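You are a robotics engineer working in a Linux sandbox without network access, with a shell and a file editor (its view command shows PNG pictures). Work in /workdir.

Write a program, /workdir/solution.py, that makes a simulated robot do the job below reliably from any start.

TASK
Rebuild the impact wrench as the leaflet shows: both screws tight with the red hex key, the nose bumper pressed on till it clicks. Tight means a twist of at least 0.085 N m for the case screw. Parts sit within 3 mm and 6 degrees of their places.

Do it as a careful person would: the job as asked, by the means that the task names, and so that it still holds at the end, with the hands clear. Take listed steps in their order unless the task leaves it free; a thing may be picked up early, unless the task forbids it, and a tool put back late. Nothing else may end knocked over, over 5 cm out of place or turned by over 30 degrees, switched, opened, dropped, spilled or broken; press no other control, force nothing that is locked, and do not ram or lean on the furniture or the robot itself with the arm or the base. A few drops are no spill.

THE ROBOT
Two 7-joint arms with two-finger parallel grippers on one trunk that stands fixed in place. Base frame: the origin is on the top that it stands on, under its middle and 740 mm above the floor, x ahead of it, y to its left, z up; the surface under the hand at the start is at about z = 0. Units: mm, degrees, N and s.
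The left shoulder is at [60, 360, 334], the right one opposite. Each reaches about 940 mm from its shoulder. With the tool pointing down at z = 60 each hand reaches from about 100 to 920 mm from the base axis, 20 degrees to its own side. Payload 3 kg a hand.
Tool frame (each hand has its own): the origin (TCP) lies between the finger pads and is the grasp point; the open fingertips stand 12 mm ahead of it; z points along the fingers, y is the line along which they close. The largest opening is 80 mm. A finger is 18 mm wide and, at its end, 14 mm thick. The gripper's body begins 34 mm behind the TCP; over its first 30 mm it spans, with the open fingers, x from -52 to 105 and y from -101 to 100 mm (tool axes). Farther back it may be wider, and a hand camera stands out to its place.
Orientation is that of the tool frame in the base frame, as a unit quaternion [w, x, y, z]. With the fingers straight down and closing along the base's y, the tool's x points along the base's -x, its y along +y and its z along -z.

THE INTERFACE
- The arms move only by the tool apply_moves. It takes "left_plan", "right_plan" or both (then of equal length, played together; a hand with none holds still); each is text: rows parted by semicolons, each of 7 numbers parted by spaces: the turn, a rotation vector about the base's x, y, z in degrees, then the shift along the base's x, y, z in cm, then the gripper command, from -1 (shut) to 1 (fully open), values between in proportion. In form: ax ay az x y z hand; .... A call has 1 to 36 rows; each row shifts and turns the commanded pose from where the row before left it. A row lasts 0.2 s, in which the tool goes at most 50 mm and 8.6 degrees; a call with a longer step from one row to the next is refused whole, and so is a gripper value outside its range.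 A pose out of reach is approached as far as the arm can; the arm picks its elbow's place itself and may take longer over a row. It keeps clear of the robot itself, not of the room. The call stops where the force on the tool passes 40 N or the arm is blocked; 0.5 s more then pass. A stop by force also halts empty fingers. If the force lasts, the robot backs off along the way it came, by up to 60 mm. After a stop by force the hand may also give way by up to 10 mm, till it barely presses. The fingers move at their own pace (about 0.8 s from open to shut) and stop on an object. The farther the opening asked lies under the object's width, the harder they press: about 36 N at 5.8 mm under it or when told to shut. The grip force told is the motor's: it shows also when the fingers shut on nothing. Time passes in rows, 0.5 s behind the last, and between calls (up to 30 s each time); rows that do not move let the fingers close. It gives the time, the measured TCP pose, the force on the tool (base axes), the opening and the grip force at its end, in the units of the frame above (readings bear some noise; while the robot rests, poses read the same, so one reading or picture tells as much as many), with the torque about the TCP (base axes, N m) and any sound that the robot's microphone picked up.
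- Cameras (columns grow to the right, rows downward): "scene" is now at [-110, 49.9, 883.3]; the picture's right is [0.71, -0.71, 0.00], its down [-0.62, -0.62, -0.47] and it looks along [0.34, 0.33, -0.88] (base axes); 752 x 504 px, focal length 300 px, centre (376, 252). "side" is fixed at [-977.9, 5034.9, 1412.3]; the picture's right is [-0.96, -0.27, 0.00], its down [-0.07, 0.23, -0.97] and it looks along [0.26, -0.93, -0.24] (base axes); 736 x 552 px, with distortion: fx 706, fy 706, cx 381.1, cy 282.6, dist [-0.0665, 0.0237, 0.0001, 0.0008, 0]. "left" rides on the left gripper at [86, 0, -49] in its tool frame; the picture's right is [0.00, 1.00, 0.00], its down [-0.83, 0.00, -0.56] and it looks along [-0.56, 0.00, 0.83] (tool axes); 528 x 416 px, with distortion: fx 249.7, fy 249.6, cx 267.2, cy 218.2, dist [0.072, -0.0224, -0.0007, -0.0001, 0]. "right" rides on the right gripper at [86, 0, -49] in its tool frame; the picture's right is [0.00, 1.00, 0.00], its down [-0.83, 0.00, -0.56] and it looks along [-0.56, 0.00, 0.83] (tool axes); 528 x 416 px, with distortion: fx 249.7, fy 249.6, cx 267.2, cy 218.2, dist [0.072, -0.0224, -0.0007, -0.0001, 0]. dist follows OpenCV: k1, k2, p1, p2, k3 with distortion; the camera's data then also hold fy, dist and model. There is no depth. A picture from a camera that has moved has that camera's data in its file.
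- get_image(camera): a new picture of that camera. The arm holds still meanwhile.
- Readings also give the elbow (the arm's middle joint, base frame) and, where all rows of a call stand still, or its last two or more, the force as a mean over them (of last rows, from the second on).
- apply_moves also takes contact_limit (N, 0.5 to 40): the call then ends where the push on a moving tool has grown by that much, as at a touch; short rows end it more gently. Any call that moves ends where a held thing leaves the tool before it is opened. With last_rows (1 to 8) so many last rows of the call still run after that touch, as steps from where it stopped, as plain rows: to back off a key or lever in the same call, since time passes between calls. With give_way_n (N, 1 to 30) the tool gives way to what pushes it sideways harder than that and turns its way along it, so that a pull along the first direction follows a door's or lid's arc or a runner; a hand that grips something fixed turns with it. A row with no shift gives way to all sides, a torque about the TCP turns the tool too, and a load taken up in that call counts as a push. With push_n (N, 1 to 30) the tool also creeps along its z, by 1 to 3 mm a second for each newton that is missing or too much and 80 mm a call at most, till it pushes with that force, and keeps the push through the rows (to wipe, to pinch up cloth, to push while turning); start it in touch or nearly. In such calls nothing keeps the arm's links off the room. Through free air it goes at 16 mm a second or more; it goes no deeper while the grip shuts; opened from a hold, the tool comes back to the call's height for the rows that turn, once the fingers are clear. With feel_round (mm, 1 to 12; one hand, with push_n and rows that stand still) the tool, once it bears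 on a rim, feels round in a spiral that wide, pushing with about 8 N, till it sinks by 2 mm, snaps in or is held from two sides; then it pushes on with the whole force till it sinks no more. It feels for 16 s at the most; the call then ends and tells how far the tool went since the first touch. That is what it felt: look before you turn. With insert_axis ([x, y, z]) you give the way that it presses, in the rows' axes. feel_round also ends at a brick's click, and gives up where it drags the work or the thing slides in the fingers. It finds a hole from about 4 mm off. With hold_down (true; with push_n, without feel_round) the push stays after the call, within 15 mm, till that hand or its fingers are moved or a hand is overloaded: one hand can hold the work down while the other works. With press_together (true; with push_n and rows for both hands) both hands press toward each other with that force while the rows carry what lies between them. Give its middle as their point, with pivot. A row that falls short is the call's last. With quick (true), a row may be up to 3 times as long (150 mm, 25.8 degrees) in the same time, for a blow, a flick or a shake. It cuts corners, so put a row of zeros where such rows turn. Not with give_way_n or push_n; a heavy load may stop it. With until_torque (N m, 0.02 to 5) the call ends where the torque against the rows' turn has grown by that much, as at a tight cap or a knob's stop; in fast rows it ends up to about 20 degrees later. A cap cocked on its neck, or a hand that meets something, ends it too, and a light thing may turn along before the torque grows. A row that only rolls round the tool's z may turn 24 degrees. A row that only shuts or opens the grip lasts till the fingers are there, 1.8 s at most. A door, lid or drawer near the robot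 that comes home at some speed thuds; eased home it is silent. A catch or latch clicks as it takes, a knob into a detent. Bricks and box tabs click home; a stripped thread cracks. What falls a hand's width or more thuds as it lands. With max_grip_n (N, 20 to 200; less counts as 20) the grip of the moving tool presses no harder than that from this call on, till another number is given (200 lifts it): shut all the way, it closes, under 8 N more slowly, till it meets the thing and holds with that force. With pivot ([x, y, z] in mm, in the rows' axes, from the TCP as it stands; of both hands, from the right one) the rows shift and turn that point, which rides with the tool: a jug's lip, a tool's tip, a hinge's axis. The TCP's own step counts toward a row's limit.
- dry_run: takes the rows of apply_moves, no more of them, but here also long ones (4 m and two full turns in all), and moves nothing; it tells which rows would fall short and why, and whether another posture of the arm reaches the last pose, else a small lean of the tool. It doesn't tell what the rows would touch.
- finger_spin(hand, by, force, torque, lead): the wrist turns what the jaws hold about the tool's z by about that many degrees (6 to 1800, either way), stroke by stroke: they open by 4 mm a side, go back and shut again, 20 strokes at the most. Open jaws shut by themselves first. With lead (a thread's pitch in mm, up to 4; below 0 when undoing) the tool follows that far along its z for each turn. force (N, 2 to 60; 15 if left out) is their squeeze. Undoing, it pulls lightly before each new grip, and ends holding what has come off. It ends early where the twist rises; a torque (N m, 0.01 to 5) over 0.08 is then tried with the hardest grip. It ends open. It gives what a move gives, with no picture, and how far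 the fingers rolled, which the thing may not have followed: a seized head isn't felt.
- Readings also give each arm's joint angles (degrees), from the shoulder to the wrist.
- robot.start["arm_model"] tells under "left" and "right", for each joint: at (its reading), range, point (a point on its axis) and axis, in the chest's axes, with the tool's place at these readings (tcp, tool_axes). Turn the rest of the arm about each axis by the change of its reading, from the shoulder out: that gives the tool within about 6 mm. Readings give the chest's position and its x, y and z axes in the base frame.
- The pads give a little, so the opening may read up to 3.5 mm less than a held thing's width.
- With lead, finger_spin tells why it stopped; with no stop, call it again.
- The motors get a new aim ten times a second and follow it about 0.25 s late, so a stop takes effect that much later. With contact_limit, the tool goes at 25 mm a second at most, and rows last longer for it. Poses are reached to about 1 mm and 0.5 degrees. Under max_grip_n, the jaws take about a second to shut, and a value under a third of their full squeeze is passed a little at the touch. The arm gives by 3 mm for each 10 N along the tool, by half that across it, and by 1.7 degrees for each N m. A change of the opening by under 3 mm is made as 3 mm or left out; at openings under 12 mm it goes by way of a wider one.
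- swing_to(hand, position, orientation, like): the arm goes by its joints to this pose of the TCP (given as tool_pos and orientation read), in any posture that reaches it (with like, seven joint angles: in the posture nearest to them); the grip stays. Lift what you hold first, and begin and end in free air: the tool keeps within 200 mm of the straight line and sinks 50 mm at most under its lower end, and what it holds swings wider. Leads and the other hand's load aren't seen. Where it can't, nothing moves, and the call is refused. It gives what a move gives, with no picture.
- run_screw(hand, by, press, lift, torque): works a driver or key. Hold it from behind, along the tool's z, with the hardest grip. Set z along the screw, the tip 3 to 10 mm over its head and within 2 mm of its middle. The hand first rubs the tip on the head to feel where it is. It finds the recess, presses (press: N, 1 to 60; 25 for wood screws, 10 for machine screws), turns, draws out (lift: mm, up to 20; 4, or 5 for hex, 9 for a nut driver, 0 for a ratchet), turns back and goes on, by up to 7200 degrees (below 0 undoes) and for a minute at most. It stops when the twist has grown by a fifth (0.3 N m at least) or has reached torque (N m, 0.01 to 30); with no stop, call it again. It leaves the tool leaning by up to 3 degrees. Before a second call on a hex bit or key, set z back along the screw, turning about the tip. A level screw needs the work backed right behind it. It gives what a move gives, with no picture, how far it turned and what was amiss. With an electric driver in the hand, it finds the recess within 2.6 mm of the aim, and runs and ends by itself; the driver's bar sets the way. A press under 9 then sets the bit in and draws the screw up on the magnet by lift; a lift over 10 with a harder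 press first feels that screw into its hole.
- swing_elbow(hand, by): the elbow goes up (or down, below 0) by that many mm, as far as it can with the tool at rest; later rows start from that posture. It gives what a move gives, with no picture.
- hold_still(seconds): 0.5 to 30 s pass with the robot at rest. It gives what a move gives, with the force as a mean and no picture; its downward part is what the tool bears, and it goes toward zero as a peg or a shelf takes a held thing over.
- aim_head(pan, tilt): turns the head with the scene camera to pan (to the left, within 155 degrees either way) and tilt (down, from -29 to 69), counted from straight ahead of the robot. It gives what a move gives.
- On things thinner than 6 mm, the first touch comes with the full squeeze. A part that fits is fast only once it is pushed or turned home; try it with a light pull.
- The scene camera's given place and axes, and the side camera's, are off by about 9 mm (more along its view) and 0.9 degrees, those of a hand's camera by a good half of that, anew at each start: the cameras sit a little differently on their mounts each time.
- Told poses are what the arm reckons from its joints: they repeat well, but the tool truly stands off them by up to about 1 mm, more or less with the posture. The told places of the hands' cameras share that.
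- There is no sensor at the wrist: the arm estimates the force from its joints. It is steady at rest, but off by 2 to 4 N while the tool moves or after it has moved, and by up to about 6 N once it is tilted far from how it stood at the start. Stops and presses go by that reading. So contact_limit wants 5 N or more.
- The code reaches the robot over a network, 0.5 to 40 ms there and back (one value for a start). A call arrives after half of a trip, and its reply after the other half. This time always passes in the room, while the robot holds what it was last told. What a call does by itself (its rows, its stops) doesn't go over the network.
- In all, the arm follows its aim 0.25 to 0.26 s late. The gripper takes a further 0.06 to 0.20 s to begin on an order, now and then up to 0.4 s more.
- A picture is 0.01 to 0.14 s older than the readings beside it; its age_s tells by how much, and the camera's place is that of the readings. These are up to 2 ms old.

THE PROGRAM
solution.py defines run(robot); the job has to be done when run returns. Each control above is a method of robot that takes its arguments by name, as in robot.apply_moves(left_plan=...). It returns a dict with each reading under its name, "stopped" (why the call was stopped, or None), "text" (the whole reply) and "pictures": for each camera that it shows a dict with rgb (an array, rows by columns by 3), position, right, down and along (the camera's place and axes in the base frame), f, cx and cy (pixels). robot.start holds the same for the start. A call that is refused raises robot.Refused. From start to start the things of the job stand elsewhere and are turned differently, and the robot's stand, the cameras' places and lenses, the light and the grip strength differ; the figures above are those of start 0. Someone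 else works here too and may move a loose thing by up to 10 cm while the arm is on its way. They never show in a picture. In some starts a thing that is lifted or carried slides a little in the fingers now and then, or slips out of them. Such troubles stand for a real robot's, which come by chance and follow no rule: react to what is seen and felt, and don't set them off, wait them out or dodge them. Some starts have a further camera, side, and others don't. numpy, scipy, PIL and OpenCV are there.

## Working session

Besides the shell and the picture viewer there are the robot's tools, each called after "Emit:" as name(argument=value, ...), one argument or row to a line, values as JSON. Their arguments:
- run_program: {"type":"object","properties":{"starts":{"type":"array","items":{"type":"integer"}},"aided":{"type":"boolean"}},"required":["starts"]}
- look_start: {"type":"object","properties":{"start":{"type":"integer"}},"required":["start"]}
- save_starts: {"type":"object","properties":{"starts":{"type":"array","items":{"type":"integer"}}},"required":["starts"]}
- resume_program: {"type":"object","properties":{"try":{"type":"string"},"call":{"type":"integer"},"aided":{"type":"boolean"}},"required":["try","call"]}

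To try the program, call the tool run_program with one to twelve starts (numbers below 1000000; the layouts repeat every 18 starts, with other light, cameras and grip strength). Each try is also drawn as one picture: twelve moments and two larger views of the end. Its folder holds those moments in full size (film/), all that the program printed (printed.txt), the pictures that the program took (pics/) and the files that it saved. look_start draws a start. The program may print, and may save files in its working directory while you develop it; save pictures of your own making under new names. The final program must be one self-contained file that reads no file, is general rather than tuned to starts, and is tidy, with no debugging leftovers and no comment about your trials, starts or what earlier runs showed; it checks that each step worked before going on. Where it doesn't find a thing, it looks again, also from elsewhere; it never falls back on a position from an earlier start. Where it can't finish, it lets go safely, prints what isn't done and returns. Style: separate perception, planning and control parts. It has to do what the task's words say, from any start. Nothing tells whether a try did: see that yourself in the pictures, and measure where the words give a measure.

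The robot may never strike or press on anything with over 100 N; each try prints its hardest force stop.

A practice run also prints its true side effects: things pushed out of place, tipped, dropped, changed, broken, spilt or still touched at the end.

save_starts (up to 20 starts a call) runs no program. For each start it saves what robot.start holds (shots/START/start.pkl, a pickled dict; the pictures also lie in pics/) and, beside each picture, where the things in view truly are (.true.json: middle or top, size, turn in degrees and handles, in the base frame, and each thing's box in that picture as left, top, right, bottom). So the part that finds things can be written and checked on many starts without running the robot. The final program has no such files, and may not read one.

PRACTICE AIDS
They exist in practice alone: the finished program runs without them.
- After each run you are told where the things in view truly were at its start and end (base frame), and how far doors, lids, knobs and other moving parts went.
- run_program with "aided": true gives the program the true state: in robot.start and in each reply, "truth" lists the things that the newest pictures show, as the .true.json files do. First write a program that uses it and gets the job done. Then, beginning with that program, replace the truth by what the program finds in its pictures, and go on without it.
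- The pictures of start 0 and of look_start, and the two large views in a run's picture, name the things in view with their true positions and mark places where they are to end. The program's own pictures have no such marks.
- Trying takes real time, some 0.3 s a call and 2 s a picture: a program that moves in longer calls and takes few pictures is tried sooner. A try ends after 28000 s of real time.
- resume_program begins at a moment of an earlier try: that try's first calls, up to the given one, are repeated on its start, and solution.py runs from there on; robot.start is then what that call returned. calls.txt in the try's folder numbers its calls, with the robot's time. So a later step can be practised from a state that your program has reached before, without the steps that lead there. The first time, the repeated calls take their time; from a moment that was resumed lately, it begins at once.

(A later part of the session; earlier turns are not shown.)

View /workdir/m0.png

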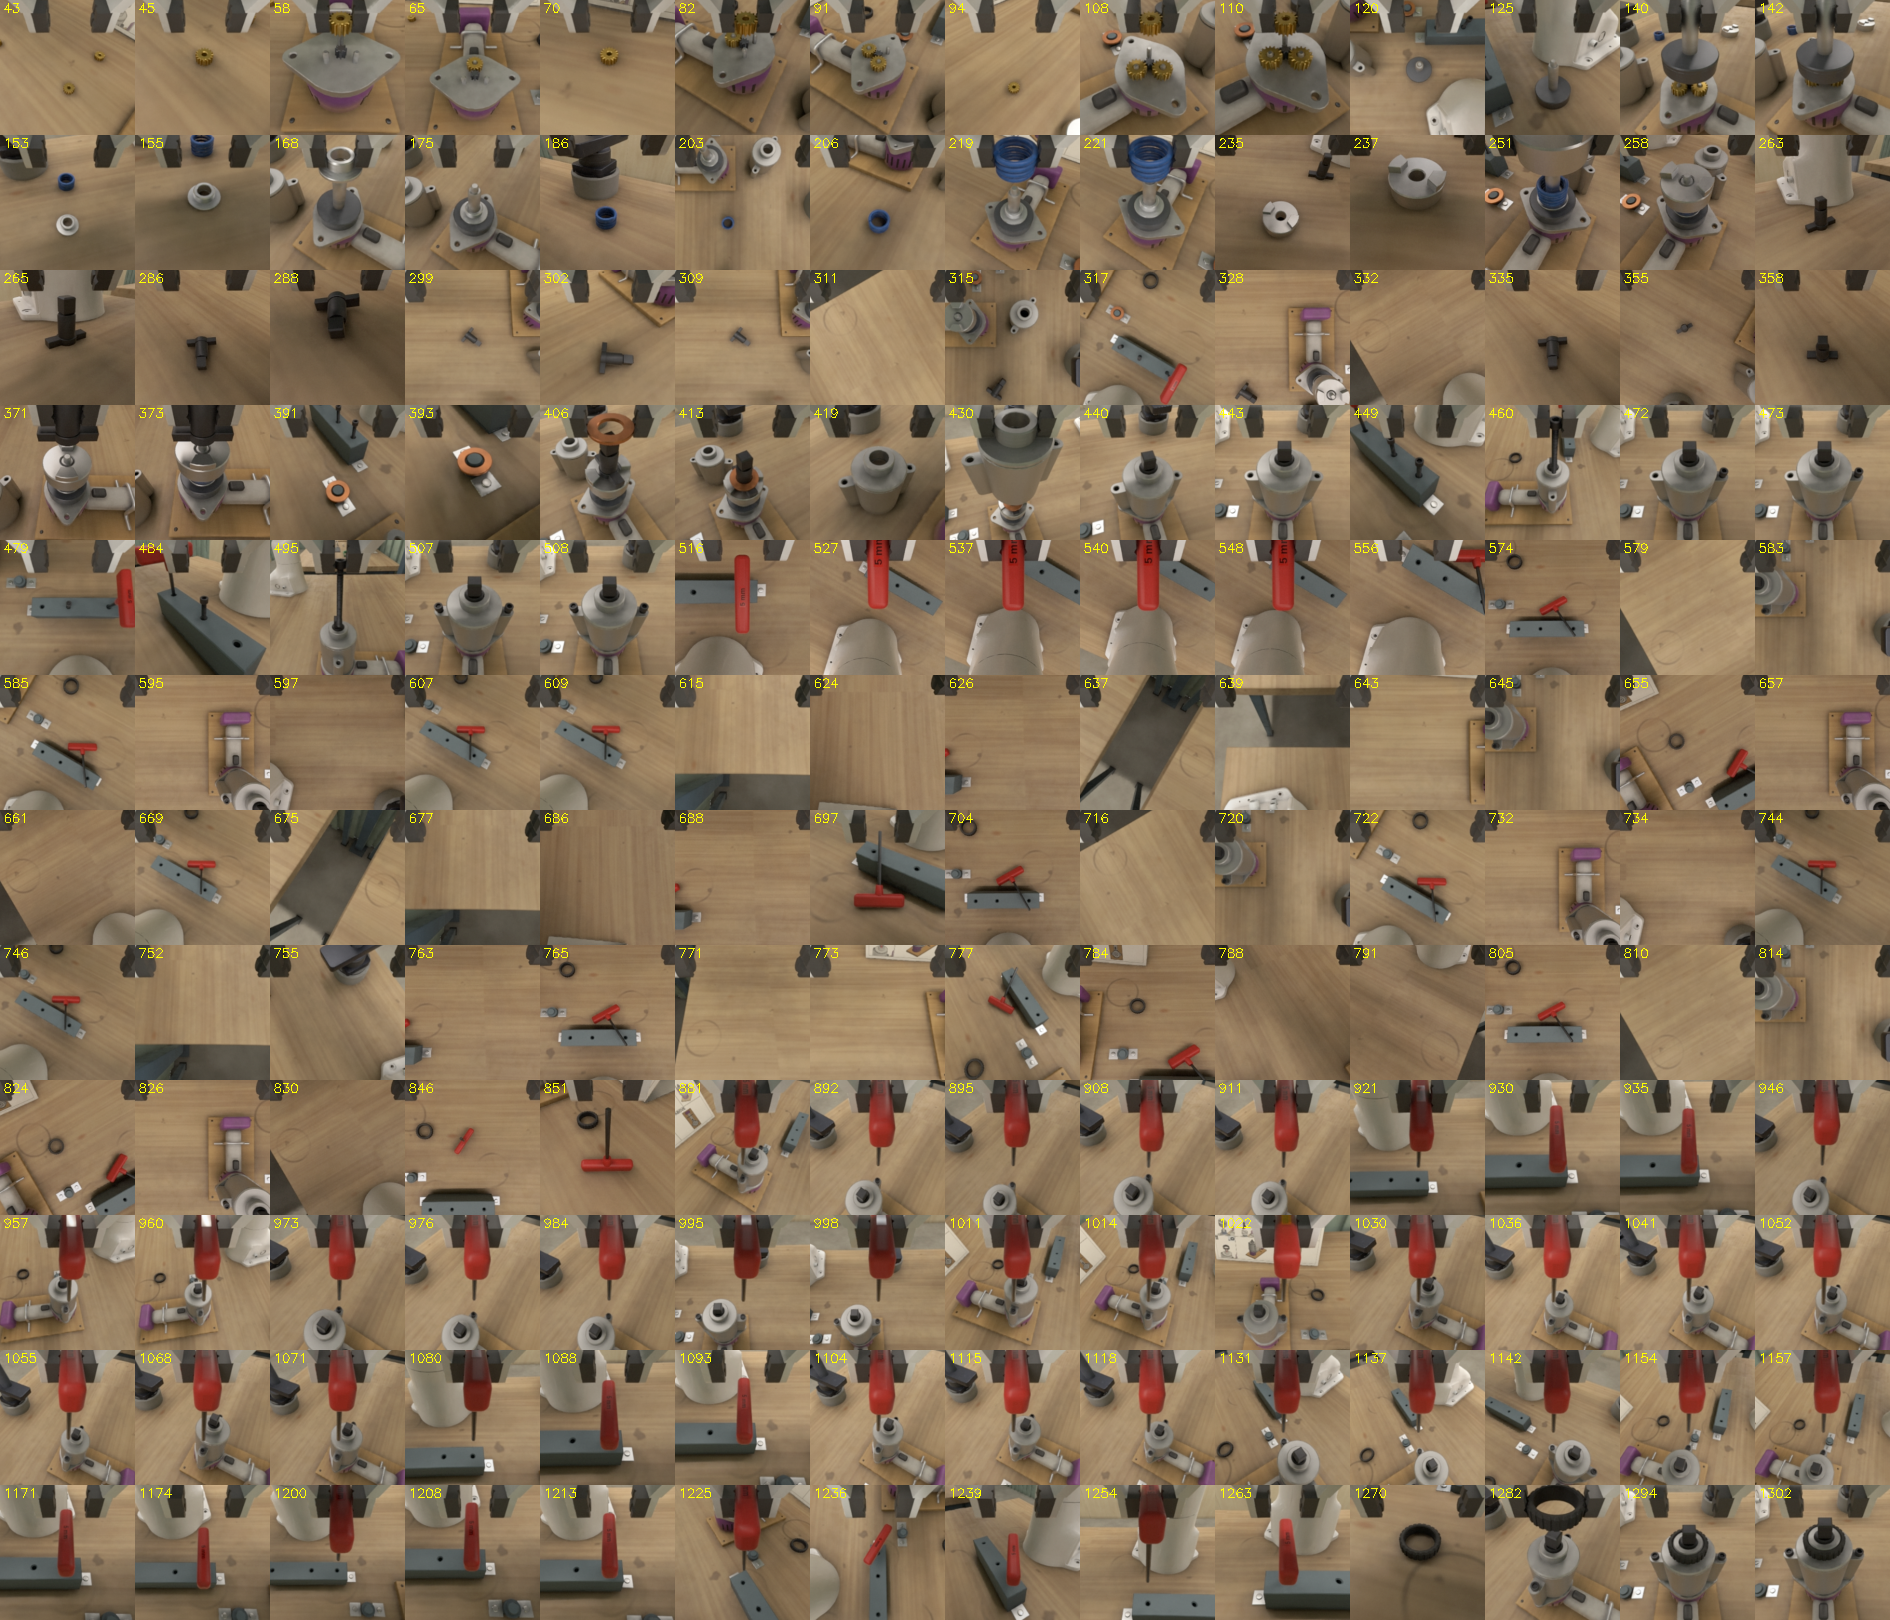

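View /workdir/m1.png

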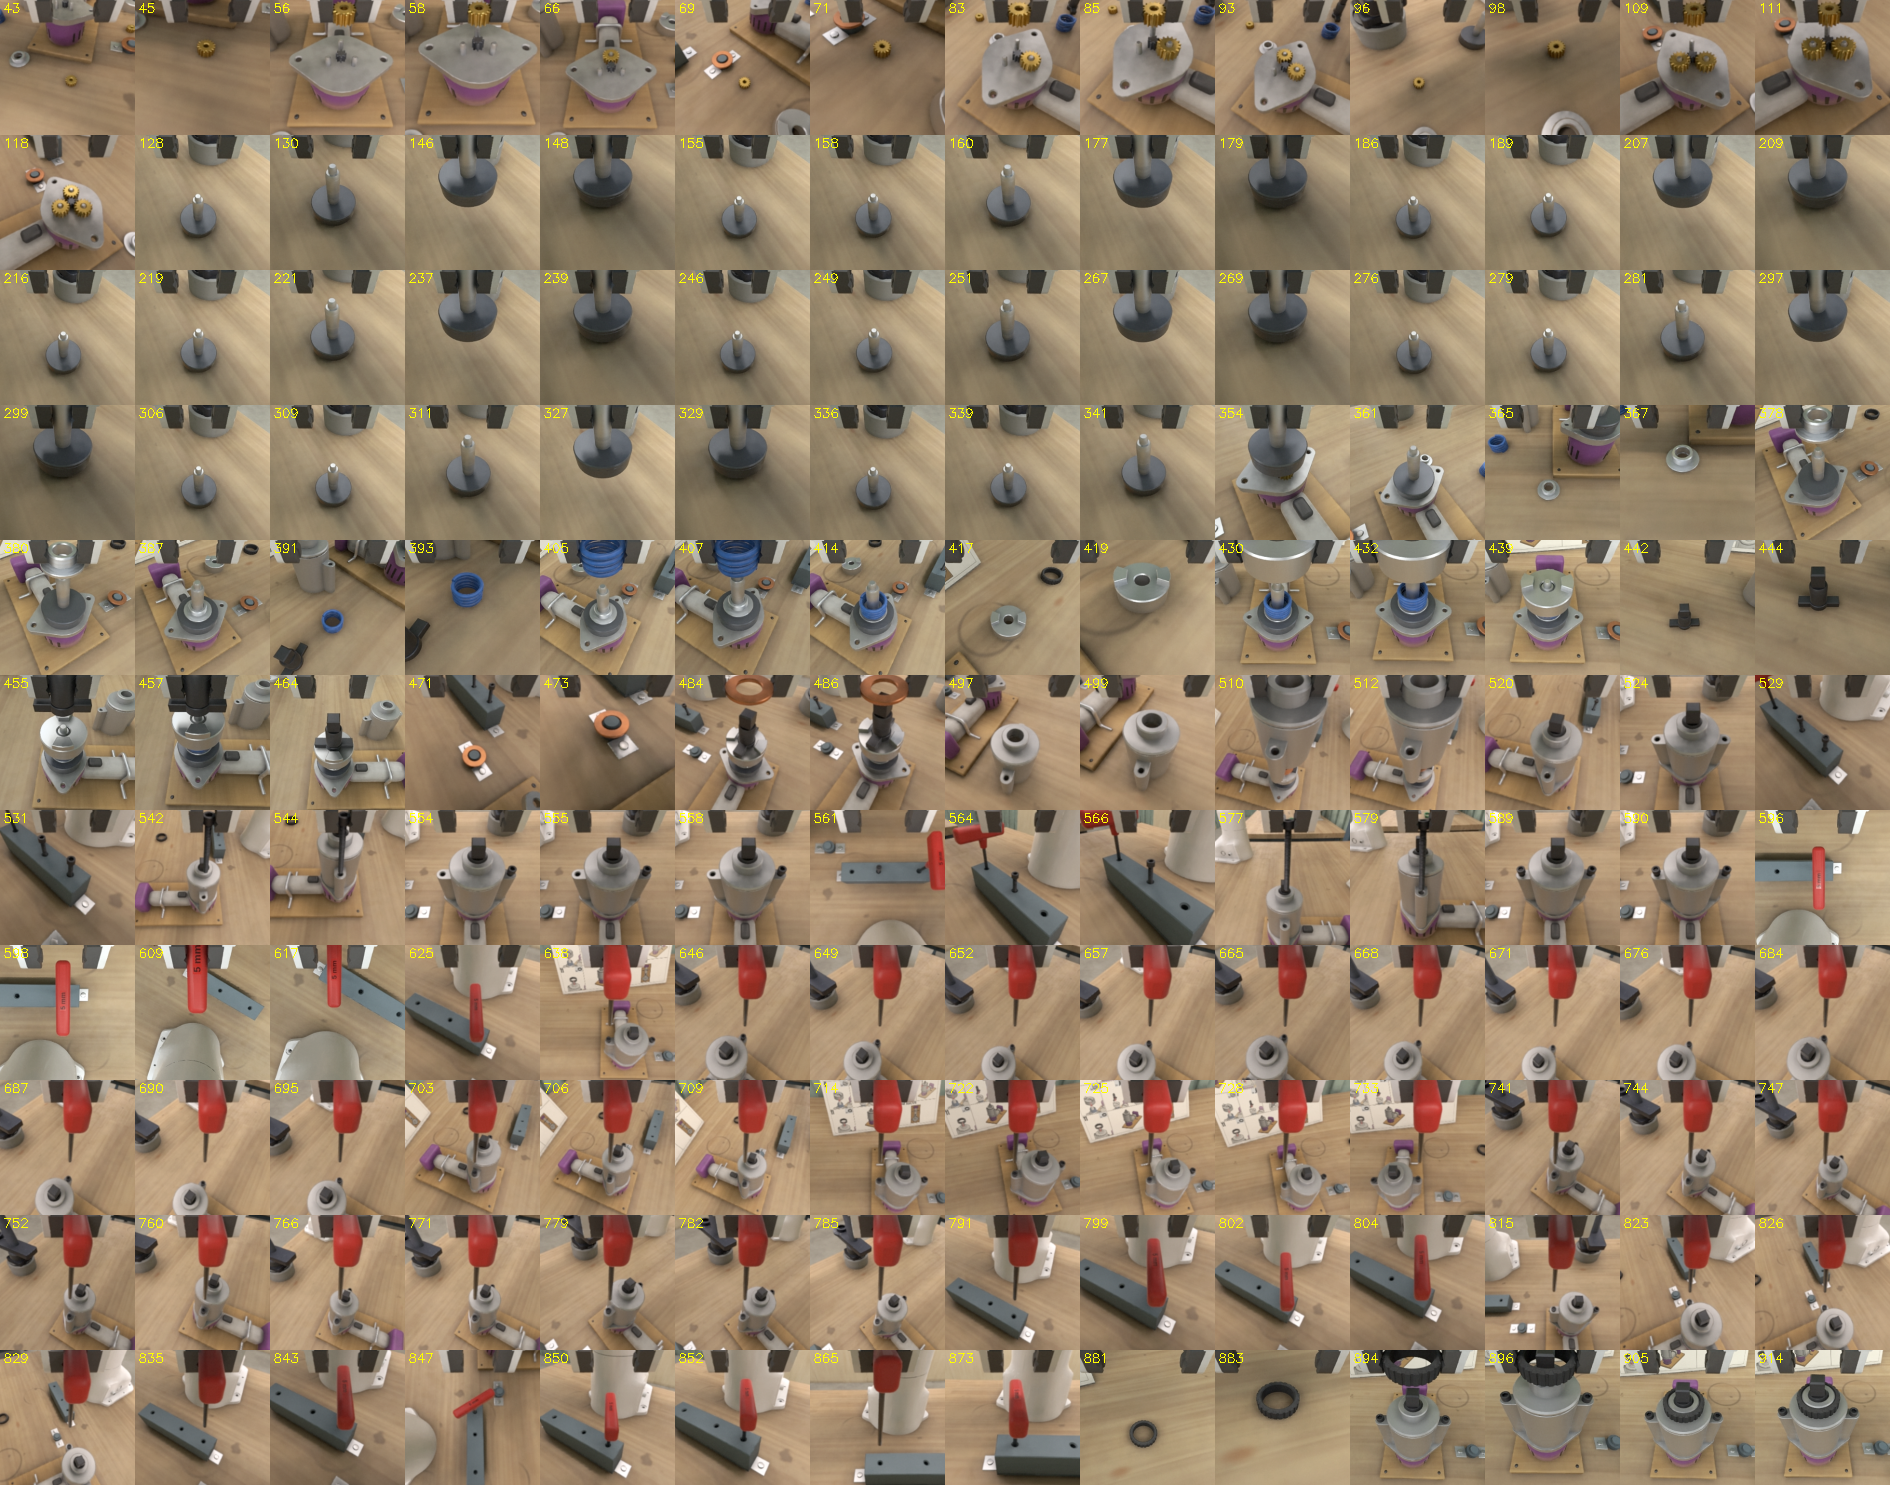

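View /workdir/m2.png

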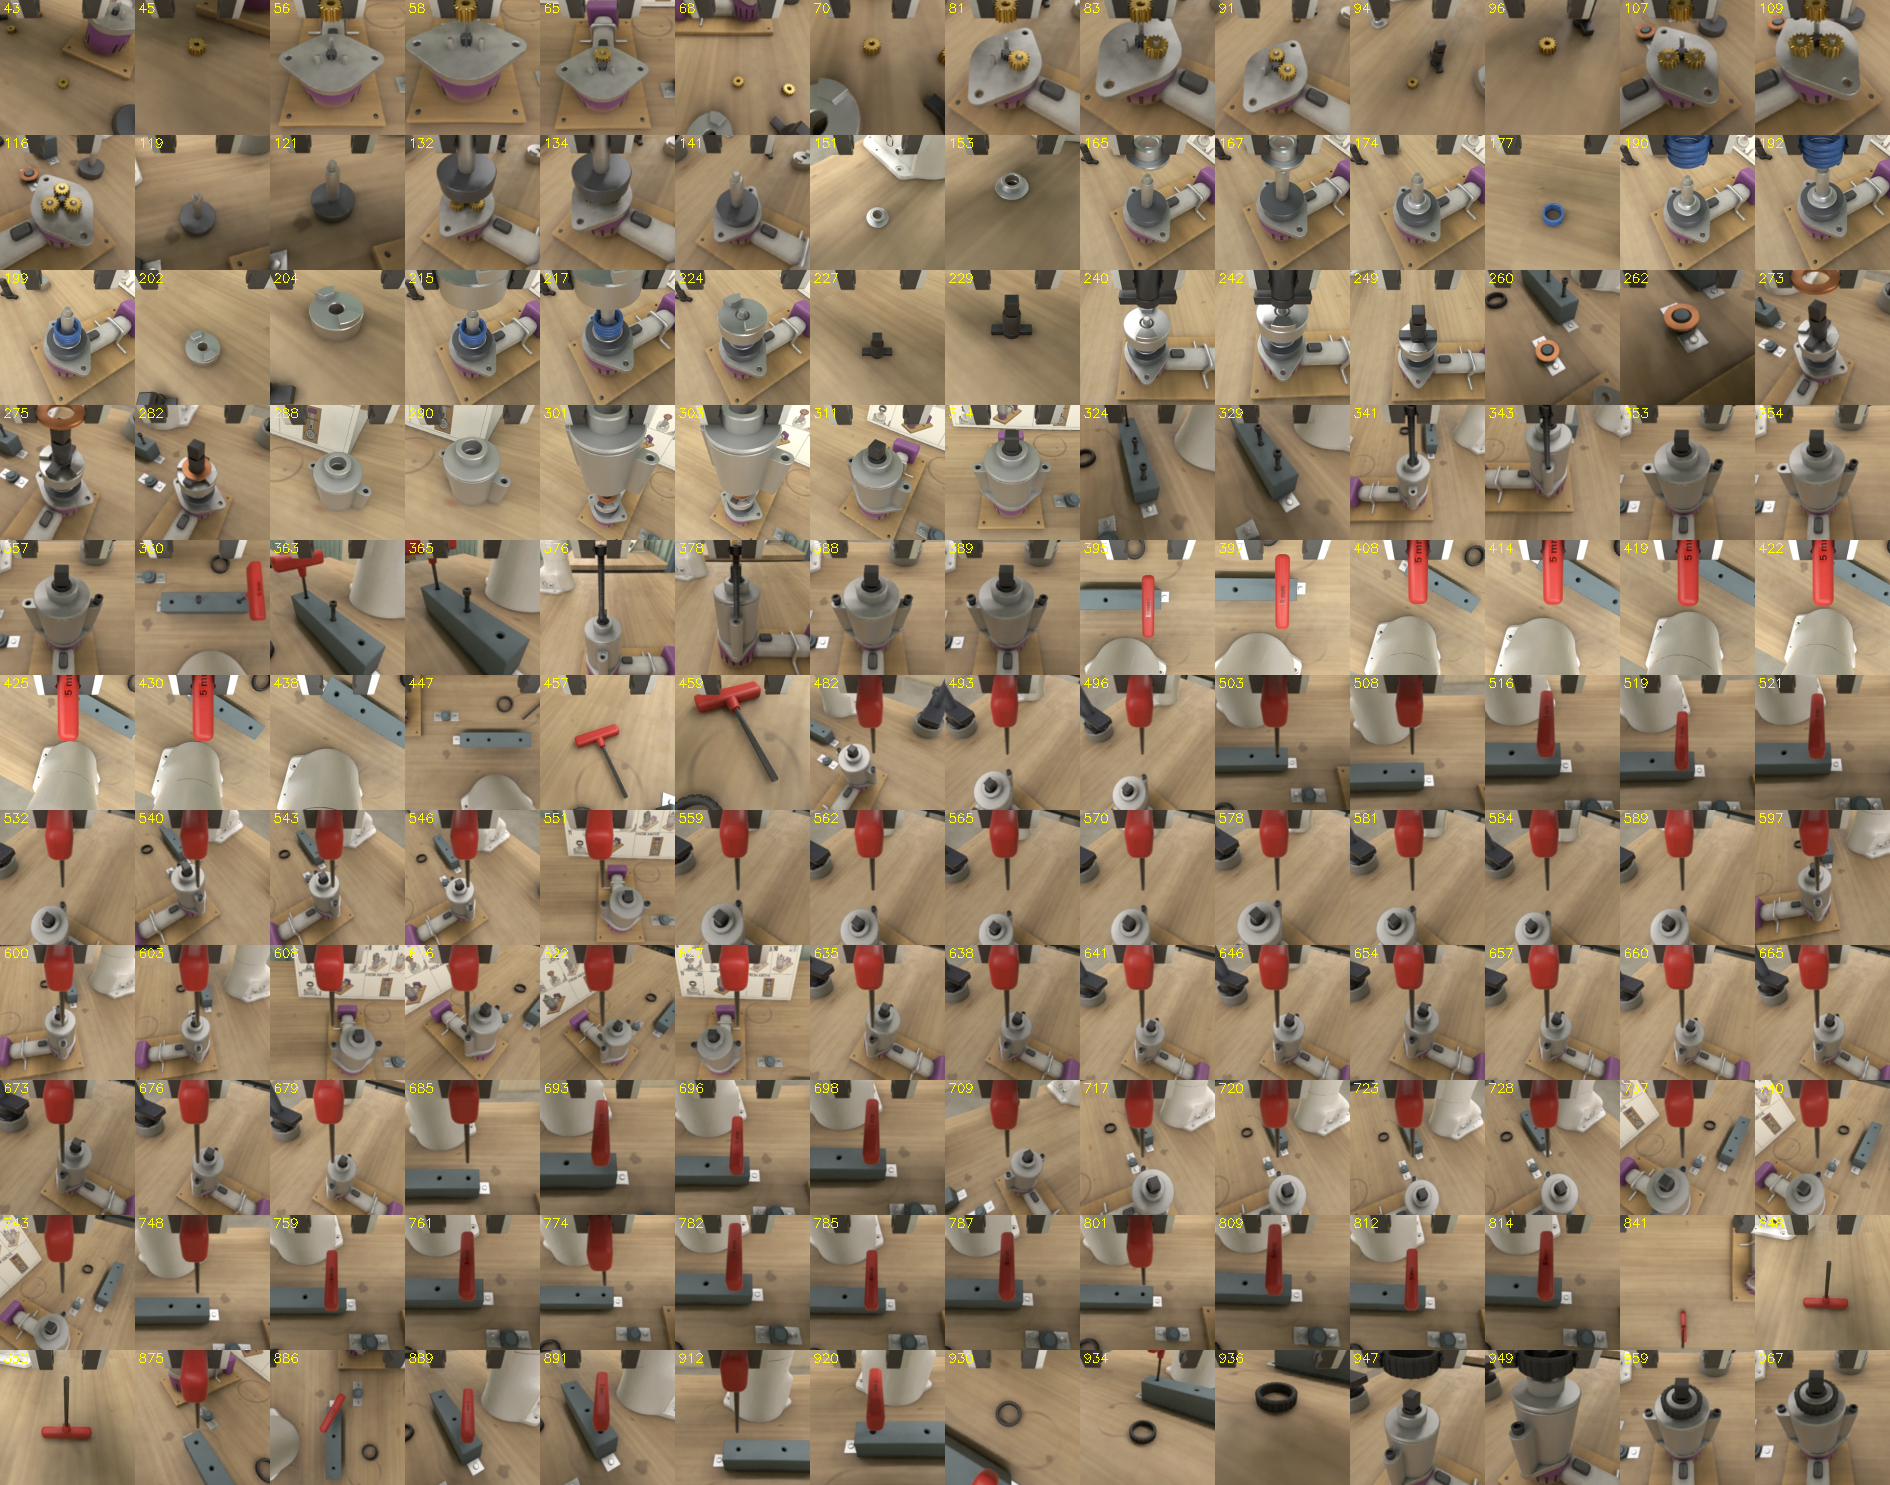

